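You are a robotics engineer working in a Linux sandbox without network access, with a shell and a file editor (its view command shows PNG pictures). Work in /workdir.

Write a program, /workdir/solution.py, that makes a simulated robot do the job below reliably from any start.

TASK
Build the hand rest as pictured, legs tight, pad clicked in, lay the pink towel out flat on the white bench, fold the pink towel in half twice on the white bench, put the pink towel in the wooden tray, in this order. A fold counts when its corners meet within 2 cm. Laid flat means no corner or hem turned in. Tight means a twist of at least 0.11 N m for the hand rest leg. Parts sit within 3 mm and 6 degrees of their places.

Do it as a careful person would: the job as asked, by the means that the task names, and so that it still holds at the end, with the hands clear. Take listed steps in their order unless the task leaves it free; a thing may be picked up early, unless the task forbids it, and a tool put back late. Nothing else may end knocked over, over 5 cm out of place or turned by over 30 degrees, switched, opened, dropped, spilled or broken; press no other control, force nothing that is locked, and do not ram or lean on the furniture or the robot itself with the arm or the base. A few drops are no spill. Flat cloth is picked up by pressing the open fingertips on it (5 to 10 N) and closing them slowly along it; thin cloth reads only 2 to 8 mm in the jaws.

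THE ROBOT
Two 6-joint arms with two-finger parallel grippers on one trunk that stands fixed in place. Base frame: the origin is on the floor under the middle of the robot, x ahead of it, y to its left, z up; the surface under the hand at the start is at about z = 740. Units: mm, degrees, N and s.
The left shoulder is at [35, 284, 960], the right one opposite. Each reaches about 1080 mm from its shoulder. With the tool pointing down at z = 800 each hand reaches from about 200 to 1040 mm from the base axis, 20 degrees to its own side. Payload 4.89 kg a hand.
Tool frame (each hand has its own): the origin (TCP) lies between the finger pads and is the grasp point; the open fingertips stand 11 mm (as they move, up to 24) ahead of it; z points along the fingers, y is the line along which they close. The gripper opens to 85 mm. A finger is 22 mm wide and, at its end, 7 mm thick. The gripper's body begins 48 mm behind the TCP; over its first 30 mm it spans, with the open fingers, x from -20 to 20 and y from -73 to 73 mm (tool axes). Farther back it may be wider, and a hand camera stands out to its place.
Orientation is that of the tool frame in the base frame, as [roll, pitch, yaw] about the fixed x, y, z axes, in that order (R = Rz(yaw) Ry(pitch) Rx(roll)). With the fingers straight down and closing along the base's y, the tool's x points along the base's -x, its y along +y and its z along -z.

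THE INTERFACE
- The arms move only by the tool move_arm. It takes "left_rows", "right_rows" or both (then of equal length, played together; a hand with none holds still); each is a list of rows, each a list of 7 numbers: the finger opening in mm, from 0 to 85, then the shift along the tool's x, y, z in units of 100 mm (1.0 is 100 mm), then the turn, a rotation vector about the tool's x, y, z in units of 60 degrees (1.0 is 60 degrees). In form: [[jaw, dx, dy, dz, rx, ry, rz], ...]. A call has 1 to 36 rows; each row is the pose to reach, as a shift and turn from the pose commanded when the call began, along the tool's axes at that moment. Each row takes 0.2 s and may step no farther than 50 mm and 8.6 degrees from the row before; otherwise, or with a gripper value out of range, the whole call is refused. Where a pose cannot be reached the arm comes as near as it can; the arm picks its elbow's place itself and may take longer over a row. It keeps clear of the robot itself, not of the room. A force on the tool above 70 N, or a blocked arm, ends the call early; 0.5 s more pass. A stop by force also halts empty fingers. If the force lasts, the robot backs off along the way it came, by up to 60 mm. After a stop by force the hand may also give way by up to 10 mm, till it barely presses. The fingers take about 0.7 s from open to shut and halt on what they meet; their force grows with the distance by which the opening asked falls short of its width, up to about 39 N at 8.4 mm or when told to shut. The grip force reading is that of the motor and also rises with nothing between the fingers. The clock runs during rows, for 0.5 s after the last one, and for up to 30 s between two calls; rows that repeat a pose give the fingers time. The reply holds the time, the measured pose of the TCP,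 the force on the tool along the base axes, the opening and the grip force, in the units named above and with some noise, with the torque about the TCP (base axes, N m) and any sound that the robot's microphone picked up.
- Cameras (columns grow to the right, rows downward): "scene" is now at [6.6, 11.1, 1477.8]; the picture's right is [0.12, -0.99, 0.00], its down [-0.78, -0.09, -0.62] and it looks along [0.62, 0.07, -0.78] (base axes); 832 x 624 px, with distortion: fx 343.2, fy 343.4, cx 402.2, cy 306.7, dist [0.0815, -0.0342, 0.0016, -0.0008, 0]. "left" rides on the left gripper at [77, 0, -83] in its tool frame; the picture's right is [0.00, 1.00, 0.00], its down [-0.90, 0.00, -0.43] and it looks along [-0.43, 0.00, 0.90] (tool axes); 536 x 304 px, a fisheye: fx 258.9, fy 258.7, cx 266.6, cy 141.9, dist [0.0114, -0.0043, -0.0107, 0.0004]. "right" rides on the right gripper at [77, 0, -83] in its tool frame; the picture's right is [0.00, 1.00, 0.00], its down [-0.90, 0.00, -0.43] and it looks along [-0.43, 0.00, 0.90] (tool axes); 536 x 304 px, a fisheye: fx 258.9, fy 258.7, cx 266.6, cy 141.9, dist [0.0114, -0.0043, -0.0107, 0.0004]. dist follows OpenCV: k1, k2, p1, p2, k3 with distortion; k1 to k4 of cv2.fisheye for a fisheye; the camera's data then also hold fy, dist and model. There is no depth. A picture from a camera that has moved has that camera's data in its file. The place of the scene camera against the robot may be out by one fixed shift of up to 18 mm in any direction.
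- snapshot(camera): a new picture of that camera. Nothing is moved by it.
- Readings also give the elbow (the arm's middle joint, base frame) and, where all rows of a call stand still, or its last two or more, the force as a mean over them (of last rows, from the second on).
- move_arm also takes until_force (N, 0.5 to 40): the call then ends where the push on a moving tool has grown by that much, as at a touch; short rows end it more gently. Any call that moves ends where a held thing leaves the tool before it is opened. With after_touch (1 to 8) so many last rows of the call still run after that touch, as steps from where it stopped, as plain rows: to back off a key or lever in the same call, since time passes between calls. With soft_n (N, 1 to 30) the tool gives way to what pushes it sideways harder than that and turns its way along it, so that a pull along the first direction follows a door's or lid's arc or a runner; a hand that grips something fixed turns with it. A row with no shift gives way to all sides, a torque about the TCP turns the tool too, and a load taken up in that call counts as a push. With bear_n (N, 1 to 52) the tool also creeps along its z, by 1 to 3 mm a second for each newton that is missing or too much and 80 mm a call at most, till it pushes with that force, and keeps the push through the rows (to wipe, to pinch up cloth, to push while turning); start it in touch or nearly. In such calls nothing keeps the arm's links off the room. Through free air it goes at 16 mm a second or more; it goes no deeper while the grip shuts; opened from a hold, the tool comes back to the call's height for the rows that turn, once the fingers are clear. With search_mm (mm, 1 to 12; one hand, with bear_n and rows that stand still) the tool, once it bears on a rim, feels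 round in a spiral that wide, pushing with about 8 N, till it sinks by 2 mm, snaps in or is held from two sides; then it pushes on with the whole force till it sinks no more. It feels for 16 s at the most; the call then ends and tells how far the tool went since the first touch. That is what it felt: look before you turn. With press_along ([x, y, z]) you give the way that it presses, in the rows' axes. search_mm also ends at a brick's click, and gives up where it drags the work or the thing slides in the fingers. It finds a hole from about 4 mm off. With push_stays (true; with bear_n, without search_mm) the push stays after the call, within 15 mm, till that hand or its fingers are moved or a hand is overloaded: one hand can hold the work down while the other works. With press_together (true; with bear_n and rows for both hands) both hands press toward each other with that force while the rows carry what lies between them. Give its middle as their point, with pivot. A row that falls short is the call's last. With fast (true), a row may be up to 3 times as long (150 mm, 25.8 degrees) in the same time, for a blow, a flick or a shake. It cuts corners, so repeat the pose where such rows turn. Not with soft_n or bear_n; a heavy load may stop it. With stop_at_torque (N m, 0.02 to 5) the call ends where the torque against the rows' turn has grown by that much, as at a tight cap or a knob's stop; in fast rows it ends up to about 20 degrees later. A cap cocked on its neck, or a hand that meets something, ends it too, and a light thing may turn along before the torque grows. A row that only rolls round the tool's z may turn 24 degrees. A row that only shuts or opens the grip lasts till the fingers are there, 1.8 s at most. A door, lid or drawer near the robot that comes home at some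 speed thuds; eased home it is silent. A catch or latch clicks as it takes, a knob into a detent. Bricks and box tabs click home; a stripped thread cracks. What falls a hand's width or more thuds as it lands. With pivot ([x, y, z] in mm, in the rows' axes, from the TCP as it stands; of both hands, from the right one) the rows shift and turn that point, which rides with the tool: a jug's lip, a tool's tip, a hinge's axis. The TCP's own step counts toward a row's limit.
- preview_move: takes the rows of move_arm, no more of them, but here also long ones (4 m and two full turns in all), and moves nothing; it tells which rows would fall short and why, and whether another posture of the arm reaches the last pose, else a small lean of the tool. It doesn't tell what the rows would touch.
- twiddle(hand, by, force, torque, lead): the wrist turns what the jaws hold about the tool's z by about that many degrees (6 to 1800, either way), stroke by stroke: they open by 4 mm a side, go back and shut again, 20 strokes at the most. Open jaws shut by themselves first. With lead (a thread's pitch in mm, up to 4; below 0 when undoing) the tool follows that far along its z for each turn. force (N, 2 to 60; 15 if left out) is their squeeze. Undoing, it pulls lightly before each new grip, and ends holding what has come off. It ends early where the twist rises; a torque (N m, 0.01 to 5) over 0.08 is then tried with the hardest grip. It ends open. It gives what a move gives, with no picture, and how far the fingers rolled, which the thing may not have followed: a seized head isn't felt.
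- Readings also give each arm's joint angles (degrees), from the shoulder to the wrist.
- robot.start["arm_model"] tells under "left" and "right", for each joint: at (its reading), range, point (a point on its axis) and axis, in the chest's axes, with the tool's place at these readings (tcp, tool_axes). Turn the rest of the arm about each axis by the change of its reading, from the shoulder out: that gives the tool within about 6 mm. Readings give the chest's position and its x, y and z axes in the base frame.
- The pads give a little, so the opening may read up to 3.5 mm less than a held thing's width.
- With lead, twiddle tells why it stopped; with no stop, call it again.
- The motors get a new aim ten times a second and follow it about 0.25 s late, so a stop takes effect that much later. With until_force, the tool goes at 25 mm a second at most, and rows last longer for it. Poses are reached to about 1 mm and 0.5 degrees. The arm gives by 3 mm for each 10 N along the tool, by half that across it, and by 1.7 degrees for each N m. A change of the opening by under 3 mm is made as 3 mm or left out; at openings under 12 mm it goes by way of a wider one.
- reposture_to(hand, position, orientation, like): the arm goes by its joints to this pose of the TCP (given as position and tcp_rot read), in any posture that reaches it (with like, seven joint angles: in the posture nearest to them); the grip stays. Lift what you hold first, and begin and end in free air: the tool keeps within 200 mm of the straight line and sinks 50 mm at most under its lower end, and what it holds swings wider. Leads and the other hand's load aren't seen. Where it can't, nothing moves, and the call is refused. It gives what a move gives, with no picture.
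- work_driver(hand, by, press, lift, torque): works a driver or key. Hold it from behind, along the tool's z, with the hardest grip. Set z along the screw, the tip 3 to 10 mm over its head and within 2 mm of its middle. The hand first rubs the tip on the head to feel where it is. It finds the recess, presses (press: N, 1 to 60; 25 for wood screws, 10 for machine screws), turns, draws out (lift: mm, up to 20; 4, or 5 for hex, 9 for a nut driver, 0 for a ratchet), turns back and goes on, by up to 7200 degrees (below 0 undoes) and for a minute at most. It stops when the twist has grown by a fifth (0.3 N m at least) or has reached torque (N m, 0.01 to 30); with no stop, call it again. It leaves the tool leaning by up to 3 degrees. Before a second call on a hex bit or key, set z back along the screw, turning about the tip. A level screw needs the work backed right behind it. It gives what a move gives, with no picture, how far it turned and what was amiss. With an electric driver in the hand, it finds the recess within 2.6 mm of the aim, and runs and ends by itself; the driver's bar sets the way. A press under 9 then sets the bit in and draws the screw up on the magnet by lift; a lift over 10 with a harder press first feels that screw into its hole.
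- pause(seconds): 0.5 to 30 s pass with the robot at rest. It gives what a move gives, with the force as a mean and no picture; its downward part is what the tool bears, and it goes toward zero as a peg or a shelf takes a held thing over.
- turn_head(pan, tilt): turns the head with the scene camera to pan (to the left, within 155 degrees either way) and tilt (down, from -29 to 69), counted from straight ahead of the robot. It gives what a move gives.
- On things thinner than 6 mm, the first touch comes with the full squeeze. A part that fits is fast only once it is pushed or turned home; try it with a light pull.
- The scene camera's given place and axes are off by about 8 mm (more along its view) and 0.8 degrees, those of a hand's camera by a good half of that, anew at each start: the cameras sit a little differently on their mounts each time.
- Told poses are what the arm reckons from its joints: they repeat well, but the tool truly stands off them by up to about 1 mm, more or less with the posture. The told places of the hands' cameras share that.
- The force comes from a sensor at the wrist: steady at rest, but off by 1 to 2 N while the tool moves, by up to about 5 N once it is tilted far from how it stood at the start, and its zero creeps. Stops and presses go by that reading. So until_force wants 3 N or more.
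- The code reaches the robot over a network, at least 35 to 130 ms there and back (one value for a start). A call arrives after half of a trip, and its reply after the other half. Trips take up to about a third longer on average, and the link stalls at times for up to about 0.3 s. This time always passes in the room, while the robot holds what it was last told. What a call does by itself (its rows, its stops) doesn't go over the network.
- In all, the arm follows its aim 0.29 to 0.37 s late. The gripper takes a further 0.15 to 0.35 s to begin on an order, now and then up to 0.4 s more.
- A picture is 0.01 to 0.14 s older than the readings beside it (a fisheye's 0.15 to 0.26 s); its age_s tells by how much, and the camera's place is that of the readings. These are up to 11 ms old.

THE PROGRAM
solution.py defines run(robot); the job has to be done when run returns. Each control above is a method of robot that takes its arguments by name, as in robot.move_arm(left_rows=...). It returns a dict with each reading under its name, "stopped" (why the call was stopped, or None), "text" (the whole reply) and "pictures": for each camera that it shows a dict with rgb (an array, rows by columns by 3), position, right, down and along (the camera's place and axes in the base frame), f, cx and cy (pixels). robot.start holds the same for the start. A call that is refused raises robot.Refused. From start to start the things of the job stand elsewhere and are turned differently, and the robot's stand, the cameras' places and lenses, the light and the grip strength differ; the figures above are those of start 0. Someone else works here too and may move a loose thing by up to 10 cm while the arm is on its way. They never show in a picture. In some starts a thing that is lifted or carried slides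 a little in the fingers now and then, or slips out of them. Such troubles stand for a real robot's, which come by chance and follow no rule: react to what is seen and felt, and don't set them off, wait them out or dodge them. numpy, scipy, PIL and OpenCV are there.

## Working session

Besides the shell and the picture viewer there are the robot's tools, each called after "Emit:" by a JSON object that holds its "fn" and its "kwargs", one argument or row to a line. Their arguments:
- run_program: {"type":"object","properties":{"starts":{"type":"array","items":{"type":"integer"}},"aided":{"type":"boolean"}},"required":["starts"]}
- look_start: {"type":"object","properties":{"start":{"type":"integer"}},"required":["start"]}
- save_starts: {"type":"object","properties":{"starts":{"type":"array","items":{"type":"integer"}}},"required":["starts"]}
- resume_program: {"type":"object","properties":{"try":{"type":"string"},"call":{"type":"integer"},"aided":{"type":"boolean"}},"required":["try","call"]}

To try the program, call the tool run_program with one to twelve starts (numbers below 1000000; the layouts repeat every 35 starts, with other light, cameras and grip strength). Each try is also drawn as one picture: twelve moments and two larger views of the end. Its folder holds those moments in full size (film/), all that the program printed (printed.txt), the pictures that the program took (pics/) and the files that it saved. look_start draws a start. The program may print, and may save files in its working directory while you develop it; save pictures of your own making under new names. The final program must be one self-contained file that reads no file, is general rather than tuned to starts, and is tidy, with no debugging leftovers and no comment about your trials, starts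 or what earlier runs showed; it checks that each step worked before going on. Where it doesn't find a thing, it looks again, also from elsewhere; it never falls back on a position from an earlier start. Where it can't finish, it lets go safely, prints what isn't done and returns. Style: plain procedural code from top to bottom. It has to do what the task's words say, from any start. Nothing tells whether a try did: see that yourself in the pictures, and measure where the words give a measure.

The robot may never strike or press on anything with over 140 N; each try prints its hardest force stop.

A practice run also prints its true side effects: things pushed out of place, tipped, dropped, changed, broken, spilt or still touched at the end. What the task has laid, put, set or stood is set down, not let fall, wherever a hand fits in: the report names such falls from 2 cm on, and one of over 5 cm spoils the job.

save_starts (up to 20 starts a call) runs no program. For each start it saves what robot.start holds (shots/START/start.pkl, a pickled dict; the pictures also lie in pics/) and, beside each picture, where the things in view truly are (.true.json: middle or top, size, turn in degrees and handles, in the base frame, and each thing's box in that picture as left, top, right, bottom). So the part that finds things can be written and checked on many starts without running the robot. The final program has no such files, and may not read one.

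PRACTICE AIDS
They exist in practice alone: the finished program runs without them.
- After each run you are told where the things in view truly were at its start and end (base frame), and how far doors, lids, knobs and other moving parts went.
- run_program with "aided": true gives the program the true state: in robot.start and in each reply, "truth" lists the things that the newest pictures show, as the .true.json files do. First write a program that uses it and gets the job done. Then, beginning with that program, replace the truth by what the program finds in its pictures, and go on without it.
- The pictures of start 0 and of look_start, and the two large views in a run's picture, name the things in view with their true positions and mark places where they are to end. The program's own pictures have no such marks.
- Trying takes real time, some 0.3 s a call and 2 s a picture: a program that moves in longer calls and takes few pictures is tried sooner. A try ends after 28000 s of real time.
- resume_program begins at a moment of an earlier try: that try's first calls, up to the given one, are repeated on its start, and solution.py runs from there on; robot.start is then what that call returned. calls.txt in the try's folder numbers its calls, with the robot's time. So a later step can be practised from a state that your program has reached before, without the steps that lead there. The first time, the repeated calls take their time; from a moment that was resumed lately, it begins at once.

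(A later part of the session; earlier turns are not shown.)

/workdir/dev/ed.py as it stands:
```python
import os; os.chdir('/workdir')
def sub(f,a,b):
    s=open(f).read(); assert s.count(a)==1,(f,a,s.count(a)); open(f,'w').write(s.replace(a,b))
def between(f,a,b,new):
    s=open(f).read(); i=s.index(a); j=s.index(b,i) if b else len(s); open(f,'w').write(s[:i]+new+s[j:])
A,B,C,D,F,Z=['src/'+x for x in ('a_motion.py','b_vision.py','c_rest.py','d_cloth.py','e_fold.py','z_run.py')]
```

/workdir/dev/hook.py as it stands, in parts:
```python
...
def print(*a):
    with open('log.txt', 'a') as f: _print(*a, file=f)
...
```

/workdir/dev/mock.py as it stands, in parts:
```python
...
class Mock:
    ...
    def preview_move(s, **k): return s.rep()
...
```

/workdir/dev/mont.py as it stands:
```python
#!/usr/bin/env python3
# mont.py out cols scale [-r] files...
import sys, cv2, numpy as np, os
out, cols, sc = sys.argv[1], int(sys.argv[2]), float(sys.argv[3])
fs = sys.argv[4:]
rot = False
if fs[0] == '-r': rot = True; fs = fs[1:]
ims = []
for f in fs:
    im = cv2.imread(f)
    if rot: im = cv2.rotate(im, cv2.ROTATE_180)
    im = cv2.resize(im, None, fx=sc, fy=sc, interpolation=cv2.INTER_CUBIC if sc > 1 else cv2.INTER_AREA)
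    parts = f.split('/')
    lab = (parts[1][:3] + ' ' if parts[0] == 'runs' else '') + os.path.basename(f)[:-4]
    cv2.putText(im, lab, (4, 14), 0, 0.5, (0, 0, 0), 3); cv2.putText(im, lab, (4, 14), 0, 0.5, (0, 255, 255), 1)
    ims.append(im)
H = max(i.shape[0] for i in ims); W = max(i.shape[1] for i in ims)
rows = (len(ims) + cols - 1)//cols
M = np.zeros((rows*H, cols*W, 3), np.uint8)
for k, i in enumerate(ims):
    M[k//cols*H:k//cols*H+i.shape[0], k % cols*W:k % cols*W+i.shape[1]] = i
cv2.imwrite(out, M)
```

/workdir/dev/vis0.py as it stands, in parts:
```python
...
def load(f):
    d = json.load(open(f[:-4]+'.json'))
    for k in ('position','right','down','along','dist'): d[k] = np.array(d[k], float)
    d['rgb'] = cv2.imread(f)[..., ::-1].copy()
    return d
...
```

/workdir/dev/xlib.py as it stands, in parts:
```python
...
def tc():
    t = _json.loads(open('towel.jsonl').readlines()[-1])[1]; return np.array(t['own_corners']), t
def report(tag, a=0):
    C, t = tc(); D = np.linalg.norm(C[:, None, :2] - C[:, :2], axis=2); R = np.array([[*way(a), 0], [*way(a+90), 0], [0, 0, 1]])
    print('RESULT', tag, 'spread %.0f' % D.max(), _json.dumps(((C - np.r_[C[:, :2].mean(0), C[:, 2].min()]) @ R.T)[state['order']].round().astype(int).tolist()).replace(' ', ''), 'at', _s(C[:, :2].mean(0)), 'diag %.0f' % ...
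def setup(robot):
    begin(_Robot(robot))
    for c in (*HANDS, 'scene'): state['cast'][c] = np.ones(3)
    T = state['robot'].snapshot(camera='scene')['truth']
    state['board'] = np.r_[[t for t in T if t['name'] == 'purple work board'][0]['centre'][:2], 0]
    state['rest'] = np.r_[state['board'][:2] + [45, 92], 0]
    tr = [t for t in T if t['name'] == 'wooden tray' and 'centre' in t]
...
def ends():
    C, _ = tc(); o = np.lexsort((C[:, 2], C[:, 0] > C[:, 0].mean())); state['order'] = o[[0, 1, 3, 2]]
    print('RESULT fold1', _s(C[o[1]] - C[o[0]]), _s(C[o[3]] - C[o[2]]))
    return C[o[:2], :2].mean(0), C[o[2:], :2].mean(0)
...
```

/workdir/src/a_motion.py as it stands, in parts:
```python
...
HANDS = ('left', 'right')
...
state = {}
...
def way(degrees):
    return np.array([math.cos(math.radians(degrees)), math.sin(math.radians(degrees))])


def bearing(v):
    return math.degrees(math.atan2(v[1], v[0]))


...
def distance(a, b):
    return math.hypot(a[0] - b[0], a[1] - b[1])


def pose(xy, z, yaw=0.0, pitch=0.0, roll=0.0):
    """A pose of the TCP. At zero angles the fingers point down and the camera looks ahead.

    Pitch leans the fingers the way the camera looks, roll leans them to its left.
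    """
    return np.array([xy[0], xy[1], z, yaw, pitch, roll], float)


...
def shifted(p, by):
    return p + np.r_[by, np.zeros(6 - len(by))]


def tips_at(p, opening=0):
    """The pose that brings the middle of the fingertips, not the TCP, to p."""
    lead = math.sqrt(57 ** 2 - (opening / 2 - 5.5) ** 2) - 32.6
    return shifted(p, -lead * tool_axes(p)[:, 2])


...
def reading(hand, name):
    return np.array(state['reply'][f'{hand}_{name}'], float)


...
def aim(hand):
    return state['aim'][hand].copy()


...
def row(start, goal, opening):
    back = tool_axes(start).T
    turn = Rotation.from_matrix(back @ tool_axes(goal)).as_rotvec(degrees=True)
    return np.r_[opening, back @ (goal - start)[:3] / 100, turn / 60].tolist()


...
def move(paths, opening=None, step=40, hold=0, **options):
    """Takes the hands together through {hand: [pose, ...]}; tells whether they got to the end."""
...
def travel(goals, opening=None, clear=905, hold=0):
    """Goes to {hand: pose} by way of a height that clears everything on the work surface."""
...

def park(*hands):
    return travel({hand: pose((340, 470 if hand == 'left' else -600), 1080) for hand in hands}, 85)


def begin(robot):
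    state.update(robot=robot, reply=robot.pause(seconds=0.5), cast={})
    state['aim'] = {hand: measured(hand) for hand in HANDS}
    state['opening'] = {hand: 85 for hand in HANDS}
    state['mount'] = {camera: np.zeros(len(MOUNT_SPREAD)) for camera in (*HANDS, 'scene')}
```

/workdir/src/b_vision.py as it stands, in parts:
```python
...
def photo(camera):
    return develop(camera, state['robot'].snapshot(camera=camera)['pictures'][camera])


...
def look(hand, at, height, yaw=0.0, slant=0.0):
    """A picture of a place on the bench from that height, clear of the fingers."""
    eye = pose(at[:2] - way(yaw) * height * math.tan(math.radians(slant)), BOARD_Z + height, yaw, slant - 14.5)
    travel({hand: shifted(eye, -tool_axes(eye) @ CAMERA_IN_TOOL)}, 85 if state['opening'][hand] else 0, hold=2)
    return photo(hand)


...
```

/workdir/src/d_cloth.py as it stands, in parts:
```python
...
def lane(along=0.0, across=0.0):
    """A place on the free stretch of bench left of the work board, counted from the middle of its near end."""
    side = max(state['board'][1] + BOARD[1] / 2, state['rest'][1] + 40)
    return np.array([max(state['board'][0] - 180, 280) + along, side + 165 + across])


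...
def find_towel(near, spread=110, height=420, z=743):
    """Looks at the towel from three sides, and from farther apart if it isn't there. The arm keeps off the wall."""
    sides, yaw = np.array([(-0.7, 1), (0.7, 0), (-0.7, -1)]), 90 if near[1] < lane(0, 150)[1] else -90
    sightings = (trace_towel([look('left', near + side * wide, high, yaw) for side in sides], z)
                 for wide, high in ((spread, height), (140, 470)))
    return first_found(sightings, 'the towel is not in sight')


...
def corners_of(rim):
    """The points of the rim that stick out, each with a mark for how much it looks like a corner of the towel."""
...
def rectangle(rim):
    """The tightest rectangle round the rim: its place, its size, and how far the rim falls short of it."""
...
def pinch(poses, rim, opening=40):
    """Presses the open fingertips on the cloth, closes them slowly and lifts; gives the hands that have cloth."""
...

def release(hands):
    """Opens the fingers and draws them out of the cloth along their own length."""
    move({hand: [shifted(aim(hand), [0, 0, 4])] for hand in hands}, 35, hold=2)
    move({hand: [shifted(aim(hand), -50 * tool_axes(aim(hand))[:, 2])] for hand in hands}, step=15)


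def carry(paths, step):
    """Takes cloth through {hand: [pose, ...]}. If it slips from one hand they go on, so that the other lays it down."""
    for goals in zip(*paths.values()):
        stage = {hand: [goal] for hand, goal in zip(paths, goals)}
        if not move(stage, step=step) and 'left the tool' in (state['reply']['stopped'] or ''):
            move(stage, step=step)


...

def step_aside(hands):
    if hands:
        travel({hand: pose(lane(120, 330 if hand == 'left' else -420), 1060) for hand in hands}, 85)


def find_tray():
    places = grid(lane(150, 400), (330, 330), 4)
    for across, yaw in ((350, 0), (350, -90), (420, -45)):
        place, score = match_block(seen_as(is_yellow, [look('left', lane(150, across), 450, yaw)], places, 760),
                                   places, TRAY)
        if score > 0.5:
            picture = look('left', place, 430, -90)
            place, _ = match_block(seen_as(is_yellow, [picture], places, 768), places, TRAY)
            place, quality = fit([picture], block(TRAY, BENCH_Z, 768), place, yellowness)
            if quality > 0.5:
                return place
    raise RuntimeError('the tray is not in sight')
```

View /workdir/w/m.png

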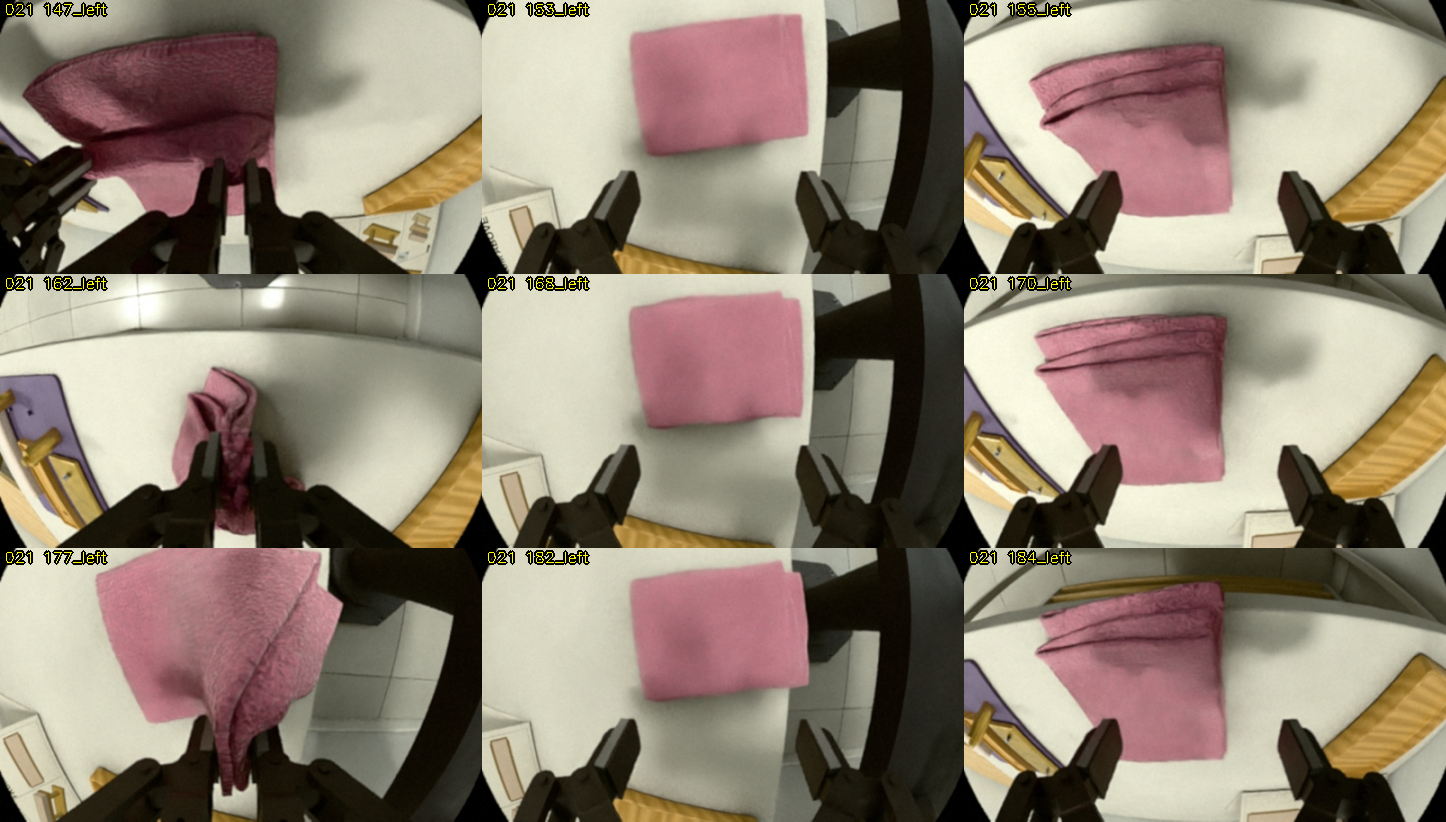

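```bash
cd /workdir; cat > src/e_fold.py <<'E'


# ---------------------------------------------------------------- folding

TRIM = {'lean1': 30, 'pick': 0, 'drop': 30, 'off': 66, 'dy': 0, 'z': 772, 'roll': 8, 'inset': 30, 'w': 70, 'tl': 20}


def square_corners(rim):
    """The corners of a towel that lies as a rectangle: near right, far right, far left, near left."""
    yaw = rectangle(rim)[0][2]
    points = np.array([corner['point'] for corner in corners_of(rim)])
    return np.array([points[np.argmax(points @ way(yaw + turn))] for turn in (-135, -45, 45, 135)])


def put_back(hands):
    if hands:
        move({hand: [shifted(aim(hand), [0, 0, -25])] for hand in hands}, step=15)
        release(hands)


def fold_lengthwise(rim):
    """Lifts the flat towel by both ends of its middle line. The long hems touch down first and are dragged straight."""
    corners = square_corners(rim)
    near, far = corners[[0, 3]].mean(0), corners[[1, 2]].mean(0)
    yaw = bearing(far - near)
    order = HANDS if lane()[1] < 60 else HANDS[::-1]
    spots = dict(zip(order, (20, distance(near, far) - 20)))
    hands = pinch({hand: tips_at(pose(near + along * way(yaw), 747, yaw), 40) for hand, along in spots.items()}, rim)
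    if len(hands) < 2:
        return put_back(hands)
    stages = [(-20, 925, 0), (-125, 925, 1), (-125, 879, 1), (-40, 837, 1), (5, 815, 1), (55, 755, 1)]
    carry({hand: [tips_at(pose(lane(along, across), z, 0, 0, -TRIM['lean1'] * lean)) for across, z, lean in stages]
           for hand, along in spots.items()}, 18)
    release(HANDS)


def hem_poses(corner, yaw, along, z, lean, stagger, opening=0):
    """Both hands on the short hems of the doubled towel. The right one closes along them, so that they spring flat."""
    right = corner + along * way(yaw) + 22 * way(yaw + 90)
    return {'right': tips_at(pose(right, z, yaw, lean), opening),
            'left': tips_at(pose(right - stagger * way(yaw) + 102 * way(yaw + 90), z, yaw + 90, -19, -max(lean, 0)), opening)}


def fold_across(rim):
    """Takes the far end of the doubled towel over to the near end. Let go just short of it, the hems unroll onto it."""
    near, far, _, _ = square_corners(rim)
    yaw = bearing(far - near)
    hands = pinch(hem_poses(far, yaw, -4, 752, TRIM['pick'], 14, 40), rim)
    if len(hands) < 2 or reading('right', 'width') < 5:
        return put_back(hands)
    near = near + (8 + TRIM['dy']) * way(yaw + 90)
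    drop = TRIM['drop']
    stages = [hem_poses(far, yaw, -60, 835, 0, 12), hem_poses(far, yaw, -150, 870, 10, 6), hem_poses(far, yaw, -225, 850, drop, 0),
              hem_poses(near, yaw, TRIM['off'] + 25, TRIM['z'] + 30, drop, 0), hem_poses(near, yaw, TRIM['off'], TRIM['z'], drop, 0)]
    carry({hand: [stage[hand] for stage in stages] for hand in HANDS}, 18)
    release(HANDS)


def put_in_tray(rim):
    """Takes the folded towel by all four corners at once, which keeps them together, and draws it into the tray."""
    near, far, _, _ = square_corners(rim)
    yaw, tray, w = bearing(far - near), state['tray'], TRIM['w']
    grip = tips_at(pose(near + 20 * way(yaw) + TRIM['inset'] * way(yaw + 90), 750, yaw, 0, TRIM['roll']), w)
    hands = pinch({'left': grip}, rim, w)
    if not hands or reading('left', 'width') < 11:
        return put_back(hands)
    stages = [(55, 0, 1010, 0), (55, 0, 950, 0), (-10, -15, 890, 1), (-62, -38, 820, 1), (-85, -42, 775, 1)]
    carry({'left': [shifted(grip, [*50 * way(yaw + 20), 110]), shifted(grip, [*110 * way(yaw + 20), 270]),
                    *(tips_at(pose(tray[:2] + x * way(tray[2]) + y * way(tray[2] + 90), z, tray[2], lean * TRIM['tl'], 8))
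                      for x, y, z, lean in stages)]}, 18)
    release(hands, 70)
E
python3 - <<'E'
exec(open('dev/ed.py').read())
sub(D, "def release(hands):", "def release(hands, opening=35):")
sub(D, "for hand in hands}, 35, hold=2)", "for hand in hands}, opening, hold=2)")
import glob, json
out = {}
for s in range(35):
    for f in glob.glob(f'shots/{s}/pics/*.true.json'):
        T = json.load(open(f)); T = T if isinstance(T, list) else T.get('things', T)
        for t in T:
            if t['name'] == 'purple work board' and 'centre' in t: out[s] = t['centre'][:2]
print(len(out), out)
open('dev/xlib.py', 'a').write(f'BOARDS = {out}\n')
E
grep -n "fold_length\|RESULT flat\|until_force" runs/017_start5/log.txt | cut -c1-60 | tail -12; grep -B3 "RESULT attempts" runs/017_start5/log.txt | cut -c1-100; sed -n 84,94p runs/017_start5/calls.txt
```

```text
35 {0: [550.0, -245.0], 1: [550.0, -295.0], 2: [550.0, -145.0], 3: [500.0, -245.0], 4: [500.0, -195.0], 5: [500.0, -245.0], 6: [400.0, -295.0], 7: [600.0, -295.0], 8: [500.0, -145.0], 9: [550.0, -195.0], 10: [550.0, -245.0], 11: [600.0, -195.0], 12: [550.0, -245.0], 13: [500.0, -145.0], 14: [550.0, -295.0], 15: [450.0, -245.0], 16: [500.0, -195.0], 17: [450.0, -145.0], 18: [550.0, -345.0], 19: [400.0, -245.0], 20: [600.0, -345.0], 21: [450.0, -195.0], 22: [500.0, -245.0], 23: [500.0, -145.0], 24: [550.0, -195.0], 25: [550.0, -145.0], 26: [450.0, -245.0], 27: [500.0, -295.0], 28: [550.0, -195.0], 29: [550.0, -245.0], 30: [450.0, -245.0], 31: [500.0, -295.0], 32: [600.0, -295.0], 33: [550.0, -295.0], 34: [500.0, -245.0]}
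50:      #40 t80 {'until_force': 5} l [437.7,240.4,773.7] F[
59:      #46 t106 {'until_force': 3} l [411.4,234.5,1159.7] 
61:      #47 t110 {'until_force': 3} l [411.2,264.4,1159.1] 
82:      #67 t144 {'until_force': 5} l [539.3,114.5,771.0] F
91:      #73 t160 {'until_force': 3} l [411.4,181.6,1159.8] 
104:RESULT flat 1.0 749.0
110:      #90 t192 {'until_force': 5} l [358.9,65.8,769.8] F
123:fold_lengthwise (<(655, 2)>) -> None
131:      #110 t230 {'until_force': 5} l [510.4,113.6,773.6]
153:      #132 t273 {'until_force': 5} l [578.6,124.2,772.2]
176:      #153 t314 {'until_force': 5} l [575.3,89.1,773.2] 
203:      #176 t363 {'until_force': 5} l [579.0,70.6,773.5] 
      #84 snap left
      #86 snap left
rectangle (<(655, 2)>) -> ([527.5,59.2,-0.7] [384.3,278.5] 7.64)
RESULT attempts 2
84 180.8 s snapshot
85 183.4 s move_arm
86 183.5 s snapshot
87 189.2 s move_arm
88 189.3 s snapshot
89 189.4 s snapshot
90 191.6 s move_arm
91 194.9 s move_arm
92 196.8 s move_arm
93 199.2 s move_arm
94 202.1 s move_arm
```

```bash
cd /workdir; bash dev/X x5 <<'E'
def run(robot):
    setup(robot)
    rim = find_towel(lane(170)); state['tray'] = tray()
    fold_lengthwise(rim); step_aside(HANDS)
    keep = state['board'], state['rest']
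    for b in sorted({tuple(v) for v in BOARDS.values()}):
        state['board'] = np.r_[b, 0]; state['rest'] = state['board'] + [45, 92, 0]
        res = [[int('fall short' not in robot.preview_move(**{h + '_rows': [row(aim(h), q, 40) for q in np.linspace(aim(h), p, 5)[1:]]})['text']) for h, p in P.items()]
               for P in (hem_poses(lane(381, -90), 0, -4, 745, -15, 14), hem_poses(lane(381, -90), 0, -4, 880, 0, 14), hem_poses(lane(0, -82), 0, 66, 772, 30, 0), hem_poses(lane(0, -82), 0, 41, 815, 30, 0))]
        print('RESULT reach', b, res)
    state['board'], state['rest'] = keep
    rim = find_towel(lane(190, -20), 60, 400, 745); ends()
    fold_across(rim); step_aside(['right']); rim = find_towel(lane(100, -15), 50, 330, 748); report('fold2')
    put_in_tray(rim); look('left', tray(), 260, 0); report('tray', tray()[2])
E
```

```text
unused: ['survey', 'build_hand_rest', 'lies_flat', 'spread_out', 'find_tray', 'corner_carry', 'classic'] | lines 1021
```

Emit:
{"fn": "resume_program", "kwargs": {
  "try": "017_start5",
  "call": 80,
  "aided": true
}}

```text
start 5: the program ran to its end; ended at 255 s after 174 calls; force stops 0; side effects: none; picture: runs/022_start5/film.png
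truly, at the start (base frame, mm): hand rest deck middle [545.0, -247.0, 754.0], turned 0.0 degrees; hand rest leg middle [415.0, -151.0, 780.0], turned -154.0 degrees; hand rest leg middle [362.0, -260.0, 780.0], turned 89.0 degrees; wrist pad middle [476.0, -326.0, 762.0], turned -179.0 degrees; pink towel middle [467.0, 148.0, 768.0], its own corners [[403.0, 237.0, 743.0], [520.0, 153.0, 743.0], [387.0, 107.0, 743.0], [473.0, 269.0, 746.0]], 22% lying open; white bench top [695.0, 90.0, 740.0], turned 90.0 degrees; wooden tray top [475.0, 437.0, 746.0], turned -104.0 degrees; leaflet middle [802.0, 430.0, 873.0], turned -96.0 degrees; purple work board middle [500.0, -245.0, 747.0], turned -90.0 degrees; hand rest base middle [545.0, -153.0, 756.0], turned 0.0 degrees; wooden tray middle [475.0, 437.0, 754.0], turned -104.0 degrees
truly, at the end (base frame, mm): hand rest deck middle [545.0, -247.0, 754.0], turned 0.0 degrees; hand rest leg middle [415.0, -151.0, 780.0], turned -154.0 degrees; hand rest leg middle [362.0, -260.0, 780.0], turned 89.0 degrees; wrist pad middle [476.0, -326.0, 762.0], turned -179.0 degrees; pink towel middle [502.0, 52.0, 747.0], its own corners [[314.0, -7.0, 743.0], [691.0, -5.0, 743.0], [693.0, -12.0, 750.0], [316.0, -12.0, 749.0]], 51% lying open; white bench top [695.0, 90.0, 740.0], turned 90.0 degrees; wooden tray top [475.0, 437.0, 746.0], turned -104.0 degrees; wooden tray middle [475.0, 437.0, 754.0], turned -104.0 degrees; leaflet middle [802.0, 430.0, 873.0], turned -96.0 degrees; hand rest base middle [545.0, -153.0, 756.0], turned 0.0 degrees; purple work board middle [500.0, -245.0, 747.0], turned -90.0 degrees
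```

```bash
cd /workdir; bash dev/L 022_start5 130 | tail -n +10; ls runs/022_start5/pics/*left.png | tail -6 | xargs python3 dev/mont.py w/m.png 3 0.9
```

```text
rectangle () -> ([531.0,62.9,-0.6] [385.3,278.4] 8.54)
#10 t193 {'until_force': 5} l [362.2,64.4,769.4] F[-0.1,-0.5,0.3] w40.5 r [702.2,60.3,769.2] F[0.7,-0.1,0.2] w40.5 
TRUE towel [[338,185,743],[715,182,748],[715,-63,744],[337,-58,743]] [757.0, 0.9]
#11 t196 {'bear_n': 6} l [362.0,63.6,767.0] F[1.1,0.2,5.2] w3.9 r [702.8,60.7,767.6] F[1.7,-1.7,5.5] w3.9 
TRUE towel [[338,178,743],[714,174,748],[714,-53,744],[337,-48,743]] [794.0, 0.84]
pinch ({left:[362.1,64.2,769.5,-0.6,0.0,0.0],right:[702.8,60.7,769.5,-0.6,0.0,0.0]} ) -> (left right)
TRUE towel [[314,48,801],[687,63,803],[691,28,798],[316,37,799]] [937.0, 0.08]
TRUE towel [[315,-66,799],[688,-57,800],[693,-90,801],[317,-73,799]] [937.0, 0.09]
TRUE towel [[315,-68,753],[688,-56,753],[692,-90,754],[316,-76,753]] [890.0, 0.1]
TRUE towel [[314,-50,743],[692,-46,743],[693,-56,747],[317,-57,747]] [849.0, 0.29]
TRUE towel [[315,-25,743],[692,-22,743],[693,-30,749],[317,-31,749]] [827.0, 0.37]
TRUE towel [[313,-6,743],[691,-5,743],[693,-12,750],[316,-12,749]] [767.0, 0.49]
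TRUE towel [[314,-7,743],[691,-5,743],[693,-12,750],[316,-12,749]] [768.0, 0.51]
#20 t212 {} l [338.8,141.2,812.8] F[-1.1,1.1,-0.6] w34.7 r [678.7,136.2,806.3] F[0.0,-0.4,-0.8] w34.7  right hand out of reach, ap
fold_lengthwise () -> None
#21 t213 {} l [339.0,141.3,874.3] F[-0.8,1.2,-1.0] w85.1 r [677.5,133.9,839.5] F[0.4,-0.2,-1.4] w85.1  right hand out of reach, ap
RESULT reach (400.0, -295.0) [[1, 0], [1, 0], [1, 1], [1, 0]]
RESULT reach (400.0, -245.0) [[1, 0], [1, 0], [1, 1], [1, 1]]
RESULT reach (450.0, -245.0) [[1, 0], [1, 0], [1, 1], [1, 1]]
RESULT reach (450.0, -195.0) [[1, 0], [1, 0], [0, 0], [1, 0]]
RESULT reach (450.0, -145.0) [[1, 0], [1, 0], [0, 0], [0, 0]]
RESULT reach (500.0, -295.0) [[1, 0], [1, 0], [1, 1], [1, 1]]
RESULT reach (500.0, -245.0) [[1, 0], [1, 0], [1, 1], [1, 1]]
RESULT reach (500.0, -195.0) [[1, 0], [1, 0], [0, 1], [1, 0]]
RESULT reach (500.0, -145.0) [[1, 0], [1, 0], [0, 0], [1, 0]]
RESULT reach (550.0, -345.0) [[1, 0], [1, 0], [1, 1], [1, 0]]
RESULT reach (550.0, -295.0) [[1, 0], [1, 0], [1, 1], [1, 1]]
RESULT reach (550.0, -245.0) [[1, 0], [1, 0], [1, 1], [1, 1]]
RESULT reach (550.0, -195.0) [[1, 0], [1, 0], [1, 1], [1, 1]]
RESULT reach (550.0, -145.0) [[1, 0], [1, 0], [0, 1], [1, 0]]
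RESULT reach (600.0, -345.0) [[1, 0], [1, 0], [1, 1], [1, 1]]
RESULT reach (600.0, -295.0) [[1, 0], [1, 0], [1, 1], [1, 1]]
RESULT reach (600.0, -195.0) [[0, 0], [1, 0], [1, 1], [1, 1]]
#24 t236 {} l [467.2,148.1,1044.5] F[-1.3,0.6,-0.4] w85.1  left hand out of reach, approached as far as the arm can: row 2 (row 2:
RESULT fold1 [2.0,-5.0,6.0] [2.0,-7.0,7.0]
rectangle () -> ([508.2,55.0,0.0] [390.0,141.2] 109.41)
#28 t240 {} l [468.6,30.0,1046.6] F[-0.6,0.6,0.0] w39.6 r [677.4,134.0,839.4] F[0.0,-0.6,-0.5] w40.0  right hand out of reach, app
pinch ({right:[692.4,139.3,774.5,18.6,0.0,0.0],left:[644.2,238.4,773.3,108.6,-19.0,0.0]} ) -> ()
fold_across () -> None
#29 t241 {} r [676.1,133.0,861.1] F[0.2,-0.3,-0.7] w84.9  right hand out of reach, approached as far as the arm can: row 1 (row 1:
RESULT fold2 spread 379 [[-190,2,0],[-188,-3,6],[190,-3,7],[188,4,0]] at [503.5,-9.0] diag -89 0.51 768.0
rectangle () -> ([510.7,54.3,0.0] [386.2,141.2] 10.42)
#36 t251 {} l [380.0,41.7,969.6] F[-0.6,0.0,-0.2] w70.4  left hand out of reach, approached as far as the arm can: row 3 (row 3: t
pinch ({left:[337.8,16.5,766.0,0.2,0.0,8.0]}  70) -> ()
put_in_tray () -> None
RESULT tray spread 379 [[-184,-44,0],[-181,-48,6],[185,43,7],[181,49,0]] at [503.5,-9.0] diag -89 0.51 768.0
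```

View /workdir/w/m.png

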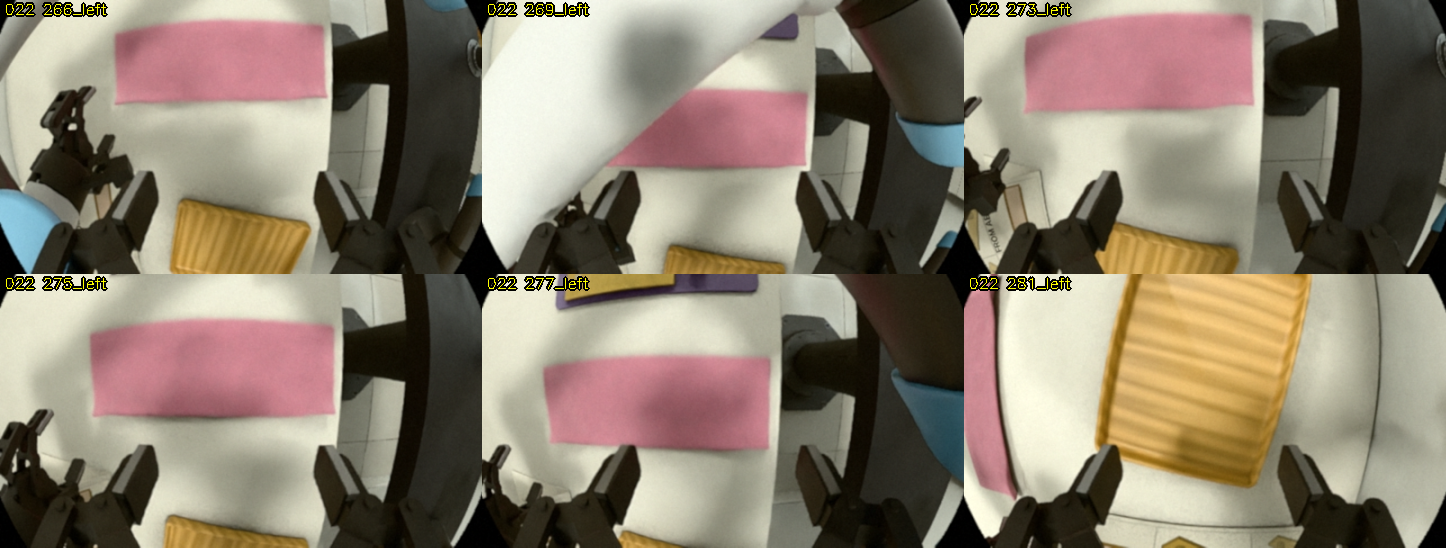

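```bash
cd /workdir; python3 - <<'E'
exec(open('dev/ed.py').read())
between(F, "TRIM = {", "\n\n\ndef square", "TRIM = {'lean1': 30, 'pick': -15, 'drop': 15, 'off': 56, 'dy': 0, 'z': 772, 'roll': 8, 'inset': 30, 'w': 70, 'tl': 0, 'tr': 15}")
between(F, "    stages = [(-20, 925, 0)", None, '''    stages = [(20, 925, 0), (150, 925, 1), (150, 879, 1), (65, 837, 1), (20, 815, 1), (-30, 755, 1)]
    carry({hand: [tips_at(pose(lane(along, across), z, 0, 0, TRIM['lean1'] * lean)) for across, z, lean in stages]
           for hand, along in spots.items()}, 18)
    release(HANDS)


def hem_poses(corner, yaw, along, z, lean, stagger, opening=0):
    """Both hands on the short hems of the doubled towel. The left one closes along them, so that they spring flat."""
    left = corner + along * way(yaw) + 22 * way(yaw - 90)
    right = left - stagger * way(yaw) + 102 * way(yaw - 90)
    return {'left': tips_at(pose(left, z, yaw, lean), opening),
            'right': tips_at(pose(right, z, yaw - 90, -19, max(lean, 0)), opening)}


def fold_across(rim):
    """Takes the far end of the doubled towel over to the near end. Let go just short of it, the hems unroll onto it."""
    _, _, far, near = square_corners(rim)
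    yaw = bearing(far - near)
    hands = pinch(hem_poses(far, yaw, -4, 752, TRIM['pick'], 14, 40), rim)
    if len(hands) < 2 or reading('left', 'width') < 5:
        return put_back(hands)
    near = near + (8 + TRIM['dy']) * way(yaw - 90)
    drop = TRIM['drop']
    stages = [hem_poses(far, yaw, -60, 835, 0, 12), hem_poses(far, yaw, -150, 870, 10, 6), hem_poses(far, yaw, -215, 850, drop, 0),
              hem_poses(near, yaw, TRIM['off'] + 35, TRIM['z'] + 30, drop, 0), hem_poses(near, yaw, TRIM['off'] + 10, TRIM['z'], drop, 0)]
    carry({hand: [stage[hand] for stage in stages] for hand in HANDS}, 18)
    release(HANDS)


def put_in_tray(rim):
    """Takes the folded towel by all four corners at once, which keeps them together, and draws it into the tray."""
    _, _, far, near = square_corners(rim)
    yaw, tray, w = bearing(far - near), state['tray'], TRIM['w']
    grip = tips_at(pose(near + 20 * way(yaw) + TRIM['inset'] * way(yaw - 90), 750, yaw, 0, -TRIM['roll']), w)
    hands = pinch({'left': grip}, rim, w)
    if not hands or reading('left', 'width') < 11:
        return put_back(hands)
    stages = [(55, 0, 1010, 0), (55, 0, 950, 0), (-10, 15, 890, 1), (-62, 38, 820, 1), (-85, 42, 775, 1)]
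    carry({'left': [shifted(grip, [*50 * way(yaw - 20), 110]), shifted(grip, [*110 * way(yaw - 20), 270]),
                    *(tips_at(pose(tray[:2] + x * way(tray[2]) + y * way(tray[2] + 90), z, tray[2], lean * TRIM['tl'], TRIM['tr']))
                      for x, y, z, lean in stages)]}, 18)
    release(hands, 70)
''')
between(A, "def park(", "def begin(", '''def withdraw(goals):
    """Takes empty hands out of the way. An arm that cannot rise where it is first draws in a little."""
    for _ in range(3):
        if not goals or travel(goals, 85):
            return
        for hand, goal in goals.items():
            move({hand: [0.85 * aim(hand) + 0.15 * goal]}, step=15)
    raise RuntimeError('an arm cannot get clear')


def park(*hands):
    withdraw({hand: pose((340, 470 if hand == 'left' else -600), 1080) for hand in hands})


''')
between(D, "def step_aside(", "def find_tray(", '''def step_aside(hands):
    left = 330 if len(hands) == 1 else 150
    withdraw({hand: pose(lane(120, left if hand == 'left' else -420), 1060) for hand in hands})


''')
open('dev/xlib.py', 'a').write('''_carry = carry
def filming():
    global carry
    def carry(paths, step):
        for goals in zip(*paths.values()):
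            _carry({h: [g] for h, g in zip(paths, goals)}, step); photo('left')
''')
E
bash dev/X x5 <<'E'
def run(robot):
    setup(robot)
    rim = find_towel(lane(190, 45), 60, 400, 745); ends(); state['tray'] = tray()
    keep = state['board'], state['rest']
    step_aside(['left'])
    for b in sorted({tuple(v) for v in BOARDS.values()}):
        state['board'] = np.r_[b, 0]; state['rest'] = state['board'] + [45, 92, 0]
        res = [''.join(str(int('fall short' not in robot.preview_move(**{h + '_rows': [row(aim(h), q, 40) for q in np.linspace(aim(h), p, 5)[1:]]})['text'])) for h, p in P.items())
               for P in (hem_poses(lane(381, 115), 0, -4, 880, -15, 14), *(hem_poses(lane(0, 107), 0, 66 - l * 0.8, 815, l, 0) for l in (0, 15, 30)))]
        print('RESULT reach', b, *res)
    state['board'], state['rest'] = keep
    fold_across(rim); step_aside(['right']); rim = find_towel(lane(100, 45), 50, 330, 748); report('fold2')
    filming(); put_in_tray(rim); look('left', tray(), 260, 0); report('tray', tray()[2])
E
```

```text
unused: ['survey', 'build_hand_rest', 'lies_flat', 'spread_out', 'find_tray', 'fold_lengthwise', 'corner_carry', 'classic'] | lines 1037
```

Emit:
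{"fn": "resume_program", "kwargs": {
  "try": "017_start5",
  "call": 107,
  "aided": true
}}

```text
start 5: the program ran to its end; ended at 327 s after 185 calls; force stops 0; side effects: none; picture: runs/023_start5/film.png
truly, at the start (base frame, mm): hand rest deck middle [545.0, -247.0, 754.0], turned 0.0 degrees; hand rest leg middle [415.0, -151.0, 780.0], turned -154.0 degrees; hand rest leg middle [362.0, -260.0, 780.0], turned 89.0 degrees; wrist pad middle [476.0, -326.0, 762.0], turned -179.0 degrees; pink towel middle [467.0, 148.0, 768.0], its own corners [[403.0, 237.0, 743.0], [520.0, 153.0, 743.0], [387.0, 107.0, 743.0], [473.0, 269.0, 746.0]], 22% lying open; white bench top [695.0, 90.0, 740.0], turned 90.0 degrees; wooden tray top [475.0, 437.0, 746.0], turned -104.0 degrees; leaflet middle [802.0, 430.0, 873.0], turned -96.0 degrees; purple work board middle [500.0, -245.0, 747.0], turned -90.0 degrees; hand rest base middle [545.0, -153.0, 756.0], turned 0.0 degrees; wooden tray middle [475.0, 437.0, 754.0], turned -104.0 degrees
truly, at the end (base frame, mm): hand rest deck middle [545.0, -247.0, 754.0], turned 0.0 degrees; hand rest leg middle [415.0, -151.0, 780.0], turned -154.0 degrees; hand rest leg middle [362.0, -260.0, 780.0], turned 89.0 degrees; wrist pad middle [476.0, -326.0, 762.0], turned -179.0 degrees; pink towel middle [458.0, 474.0, 768.0], its own corners [[372.0, 526.0, 752.0], [362.0, 520.0, 772.0], [371.0, 518.0, 782.0], [371.0, 521.0, 749.0]], 20% lying open; white bench top [695.0, 90.0, 740.0], turned 90.0 degrees; wooden tray top [475.0, 437.0, 746.0], turned -104.0 degrees; wooden tray middle [475.0, 437.0, 754.0], turned -104.0 degrees; leaflet middle [802.0, 430.0, 873.0], turned -96.0 degrees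; purple work board middle [500.0, -245.0, 747.0], turned -90.0 degrees; hand rest base middle [545.0, -153.0, 756.0], turned 0.0 degrees
```

```bash
cd /workdir; bash dev/L 023_start5 130 | tail -n +10; ls runs/023_start5/pics/*left.png | tail -9 | xargs python3 dev/mont.py w/m.png 3 0.9
```

```text
RESULT fold1 [-1.0,8.0,5.0] [-2.0,4.0,11.0]
RESULT reach (400.0, -295.0) 11 11 11 11
RESULT reach (400.0, -245.0) 11 11 11 11
RESULT reach (450.0, -245.0) 11 11 11 11
RESULT reach (450.0, -195.0) 11 11 11 01
RESULT reach (450.0, -145.0) 11 11 11 01
RESULT reach (500.0, -295.0) 11 11 11 11
RESULT reach (500.0, -245.0) 11 11 11 11
RESULT reach (500.0, -195.0) 11 11 11 11
RESULT reach (500.0, -145.0) 11 11 11 01
RESULT reach (550.0, -345.0) 11 11 11 11
RESULT reach (550.0, -295.0) 11 11 11 11
RESULT reach (550.0, -245.0) 11 11 11 11
RESULT reach (550.0, -195.0) 11 11 11 11
RESULT reach (550.0, -145.0) 11 11 11 11
RESULT reach (600.0, -345.0) 11 11 11 11
RESULT reach (600.0, -295.0) 11 11 11 11
RESULT reach (600.0, -195.0) 11 11 11 11
rectangle () -> ([510.3,92.5,-0.2] [384.8,144.8] 9.85)
TRUE towel [[318,156,748],[695,155,751],[696,151,743],[319,148,743]] [765.0, 0.52]
#11 t261 {'until_force': 5} l [704.4,135.4,774.0] F[-0.6,-0.5,1.1] w40.5 r [684.7,26.5,773.3] F[0.7,0.1,0.6] w40.0 
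TRUE towel [[327,149,749],[694,136,743],[697,135,742],[328,141,743]] [765.0, 0.48]
#12 t265 {'bear_n': 6} l [701.7,133.8,766.7] F[-0.3,-4.8,6.5] w7.1 r [684.1,30.7,770.8] F[-0.1,3.7,7.0] w8.5 
TRUE towel [[333,145,749],[694,136,780],[697,134,779],[334,138,743]] [795.0, 0.48]
pinch ({left:[704.5,136.0,773.8,-0.1,-15.0,0.0],right:[684.4,26.7,773.3,-90.1,-19.0,0.0]} ) -> (left right)
TRUE towel [[333,145,749],[641,136,833],[645,135,833],[333,138,743]] [846.0, 0.41]
TRUE towel [[333,145,749],[551,137,868],[555,135,868],[333,138,743]] [879.0, 0.32]
TRUE towel [[332,145,749],[487,137,848],[491,136,849],[333,138,743]] [858.0, 0.3]
TRUE towel [[332,145,749],[411,129,801],[414,128,801],[333,138,743]] [811.0, 0.26]
TRUE towel [[332,145,750],[385,130,771],[389,128,772],[332,137,744]] [781.0, 0.26]
TRUE towel [[332,145,750],[376,142,783],[388,137,772],[333,138,744]] [790.0, 0.26]
TRUE towel [[331,145,750],[329,136,763],[341,135,768],[332,138,744]] [773.0, 0.26]
fold_across () -> None
RESULT fold2 spread 14 [[-1,-1,0],[-2,6,6],[-4,-3,19],[8,-3,24]] at [333.2,138.5] diag 150 0.26 773.0
rectangle () -> ([432.5,84.3,4.7] [194.3,142.4] 7.28)
TRUE towel [[331,144,750],[329,135,763],[341,135,768],[332,137,744]] [773.0, 0.26]
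#29 t298 {'until_force': 5} l [353.5,120.8,766.2] F[-0.4,0.8,0.8] w70.4 
TRUE towel [[333,123,756],[337,124,790],[346,123,799],[334,121,752]] [799.0, 0.22]
#30 t303 {'bear_n': 6} l [354.6,120.5,772.3] F[-0.2,0.5,8.6] w14.5 
TRUE towel [[332,124,793],[336,125,828],[346,126,834],[333,122,789]] [834.0, 0.21]
pinch ({left:[353.3,120.9,766.0,2.6,0.0,-8.0]}  70) -> (left)
TRUE towel [[380,108,859],[384,109,894],[394,111,899],[381,106,855]] [899.0, 0.13]
TRUE towel [[380,108,859],[384,109,894],[394,112,899],[381,106,855]] [899.0, 0.13]
TRUE towel [[437,91,1020],[441,92,1054],[452,94,1061],[438,88,1015]] [1061.0, 0.11]
TRUE towel [[509,433,1019],[510,420,1051],[518,416,1056],[510,432,1014]] [1056.0, 0.1]
TRUE towel [[509,433,1019],[510,420,1051],[519,416,1056],[510,432,1014]] [1056.0, 0.11]
TRUE towel [[509,432,959],[510,419,992],[519,415,996],[510,431,955]] [996.0, 0.11]
TRUE towel [[449,462,899],[449,449,931],[458,445,936],[450,461,894]] [936.0, 0.11]
TRUE towel [[404,497,830],[405,484,862],[414,478,867],[405,496,825]] [868.0, 0.16]
TRUE towel [[404,497,830],[405,484,862],[414,477,867],[405,496,825]] [868.0, 0.16]
TRUE towel [[383,507,785],[384,494,817],[392,487,822],[384,506,780]] [824.0, 0.17]
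TRUE towel [[389,537,773],[373,525,786],[380,517,798],[381,531,760]] [813.0, 0.19]
TRUE towel [[372,526,752],[362,520,772],[371,518,782],[371,521,749]] [802.0, 0.2]
put_in_tray () -> None
RESULT tray spread 12 [[2,0,0],[2,5,3],[-6,-3,23],[3,-3,33]] at [369.0,521.2] diag 152 0.2 802.0
```

View /workdir/w/m.png

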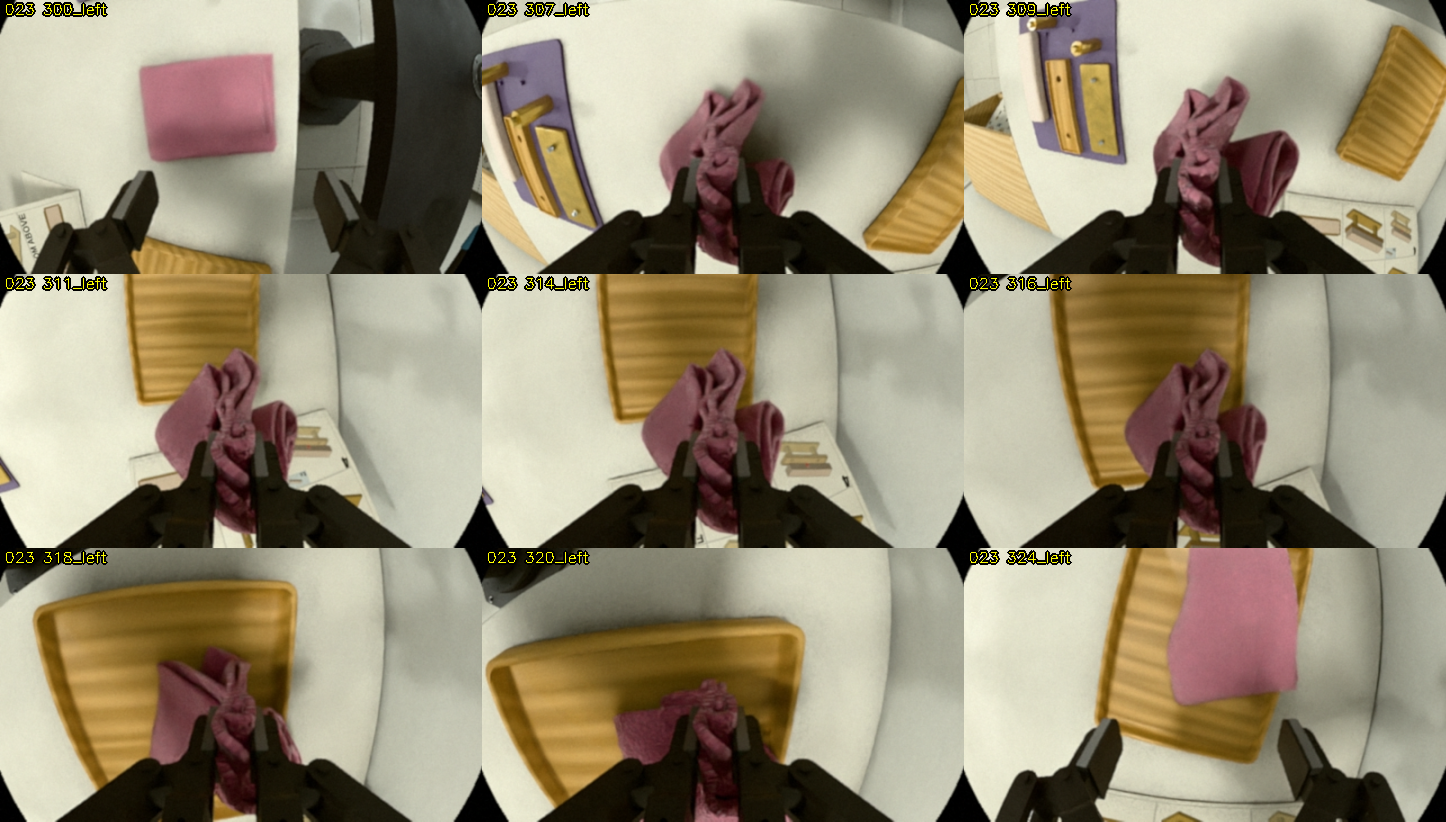

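```bash
cd /workdir; grep -v preview runs/023_start5/calls.txt | sed -n 128,137p; cat >> dev/xlib.py <<'E'
def order4():
    C, _ = tc(); state['order'] = np.argsort(C[:, 2]); report('before')
def by_long_edge(rim, along=80, inset=30, w=70, roll=8, lean=-15, to=None, z0=746):
    _, _, far, near = square_corners(rim)
    yaw, tray = bearing(far - near), state['tray'] if to is None else to
    grip = tips_at(pose(near + along * way(yaw) + inset * way(yaw - 90), 750, yaw, 0, -roll), w)
    pinch({'left': grip}, rim, w); x = along - 97
    stages = [(-70, 170), (-70, 95), (-20, 75), (20, 50), (42, 24)]
    carry({'left': [shifted(grip, [*35 * way(yaw - 90), 80]), shifted(grip, [*70 * way(yaw - 90), 175]),
                    *(tips_at(pose(tray[:2] + x * way(tray[2]) + y * way(tray[2] + 90), z0 + z, tray[2], 0, lean)) for y, z in stages)]}, 18)
    release(['left'], 70)
def by_hem(rim, aside=55, inset=30, w=70, roll=8, lean=-15, to=None, z0=746):
    right, _, far, near = square_corners(rim)
    yaw, tray = bearing(near - right) - 90, state['tray'] if to is None else to
    grip = tips_at(pose(near + inset * way(yaw) + aside * way(yaw - 90), 750, yaw - 90, 0, roll), w)
    pinch({'left': grip}, rim, w); y = 72 - aside
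    stages = [(100, 220), (100, 145), (30, 115), (-35, 65), (-68, 24)]
    carry({'left': [shifted(grip, [*40 * way(yaw), 100]), shifted(grip, [*110 * way(yaw), 225]),
                    *(tips_at(pose(tray[:2] + x * way(tray[2]) + y * way(tray[2] + 90), z0 + z, tray[2] - 90, 0, -lean)) for x, z in stages)]}, 18)
    release(['left'], 70)
E
bash dev/X x6 <<'E'
def run(robot):
    setup(robot)
    rim = find_towel(lane(100, 45), 50, 330, 748); order4(); state['tray'] = tray()
    filming(); by_long_edge(rim, lean=0); look('left', tray(), 330, -90); report('tray', tray()[2])
E
```

```text
266 286.2 s snapshot
267 288.3 s move_arm
268 288.4 s snapshot
269 290.6 s move_arm
270 290.7 s snapshot
271 295.9 s move_arm
272 298.0 s move_arm
273 302.8 s move_arm
274 304.1 s move_arm
275 305.9 s move_arm
unused: ['survey', 'build_hand_rest', 'lies_flat', 'spread_out', 'find_tray', 'fold_lengthwise', 'fold_across', 'put_in_tray', 'corner_carry', 'classic', 'BOARDS', 'by_hem'] | lines 1048
```

Emit:
{"fn": "resume_program", "kwargs": {
  "try": "023_start5",
  "call": 264,
  "aided": true
}}

```text
start 5: the program ran to its end; ended at 328 s after 30 calls; force stops 0; side effects: none; picture: runs/024_start5/film.png
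truly, at the start (base frame, mm): hand rest deck middle [545.0, -247.0, 754.0], turned 0.0 degrees; hand rest leg middle [415.0, -151.0, 780.0], turned -154.0 degrees; hand rest leg middle [362.0, -260.0, 780.0], turned 89.0 degrees; wrist pad middle [476.0, -326.0, 762.0], turned -179.0 degrees; pink towel middle [467.0, 148.0, 768.0], its own corners [[403.0, 237.0, 743.0], [520.0, 153.0, 743.0], [387.0, 107.0, 743.0], [473.0, 269.0, 746.0]], 22% lying open; white bench top [695.0, 90.0, 740.0], turned 90.0 degrees; wooden tray top [475.0, 437.0, 746.0], turned -104.0 degrees; leaflet middle [802.0, 430.0, 873.0], turned -96.0 degrees; purple work board middle [500.0, -245.0, 747.0], turned -90.0 degrees; hand rest base middle [545.0, -153.0, 756.0], turned 0.0 degrees; wooden tray middle [475.0, 437.0, 754.0], turned -104.0 degrees
truly, at the end (base frame, mm): hand rest deck middle [545.0, -247.0, 754.0], turned 0.0 degrees; hand rest leg middle [415.0, -151.0, 780.0], turned -154.0 degrees; hand rest leg middle [362.0, -260.0, 780.0], turned 89.0 degrees; wrist pad middle [476.0, -326.0, 762.0], turned -179.0 degrees; pink towel middle [470.0, 466.0, 764.0], its own corners [[420.0, 544.0, 749.0], [405.0, 552.0, 771.0], [412.0, 544.0, 776.0], [423.0, 538.0, 749.0]], 21% lying open; white bench top [695.0, 90.0, 740.0], turned 90.0 degrees; wooden tray top [475.0, 437.0, 746.0], turned -104.0 degrees; wooden tray middle [475.0, 437.0, 754.0], turned -104.0 degrees; purple work board middle [500.0, -245.0, 747.0], turned -90.0 degrees; leaflet middle [802.0, 430.0, 873.0], turned -96.0 degrees; hand rest base middle [545.0, -153.0, 756.0], turned 0.0 degrees
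```

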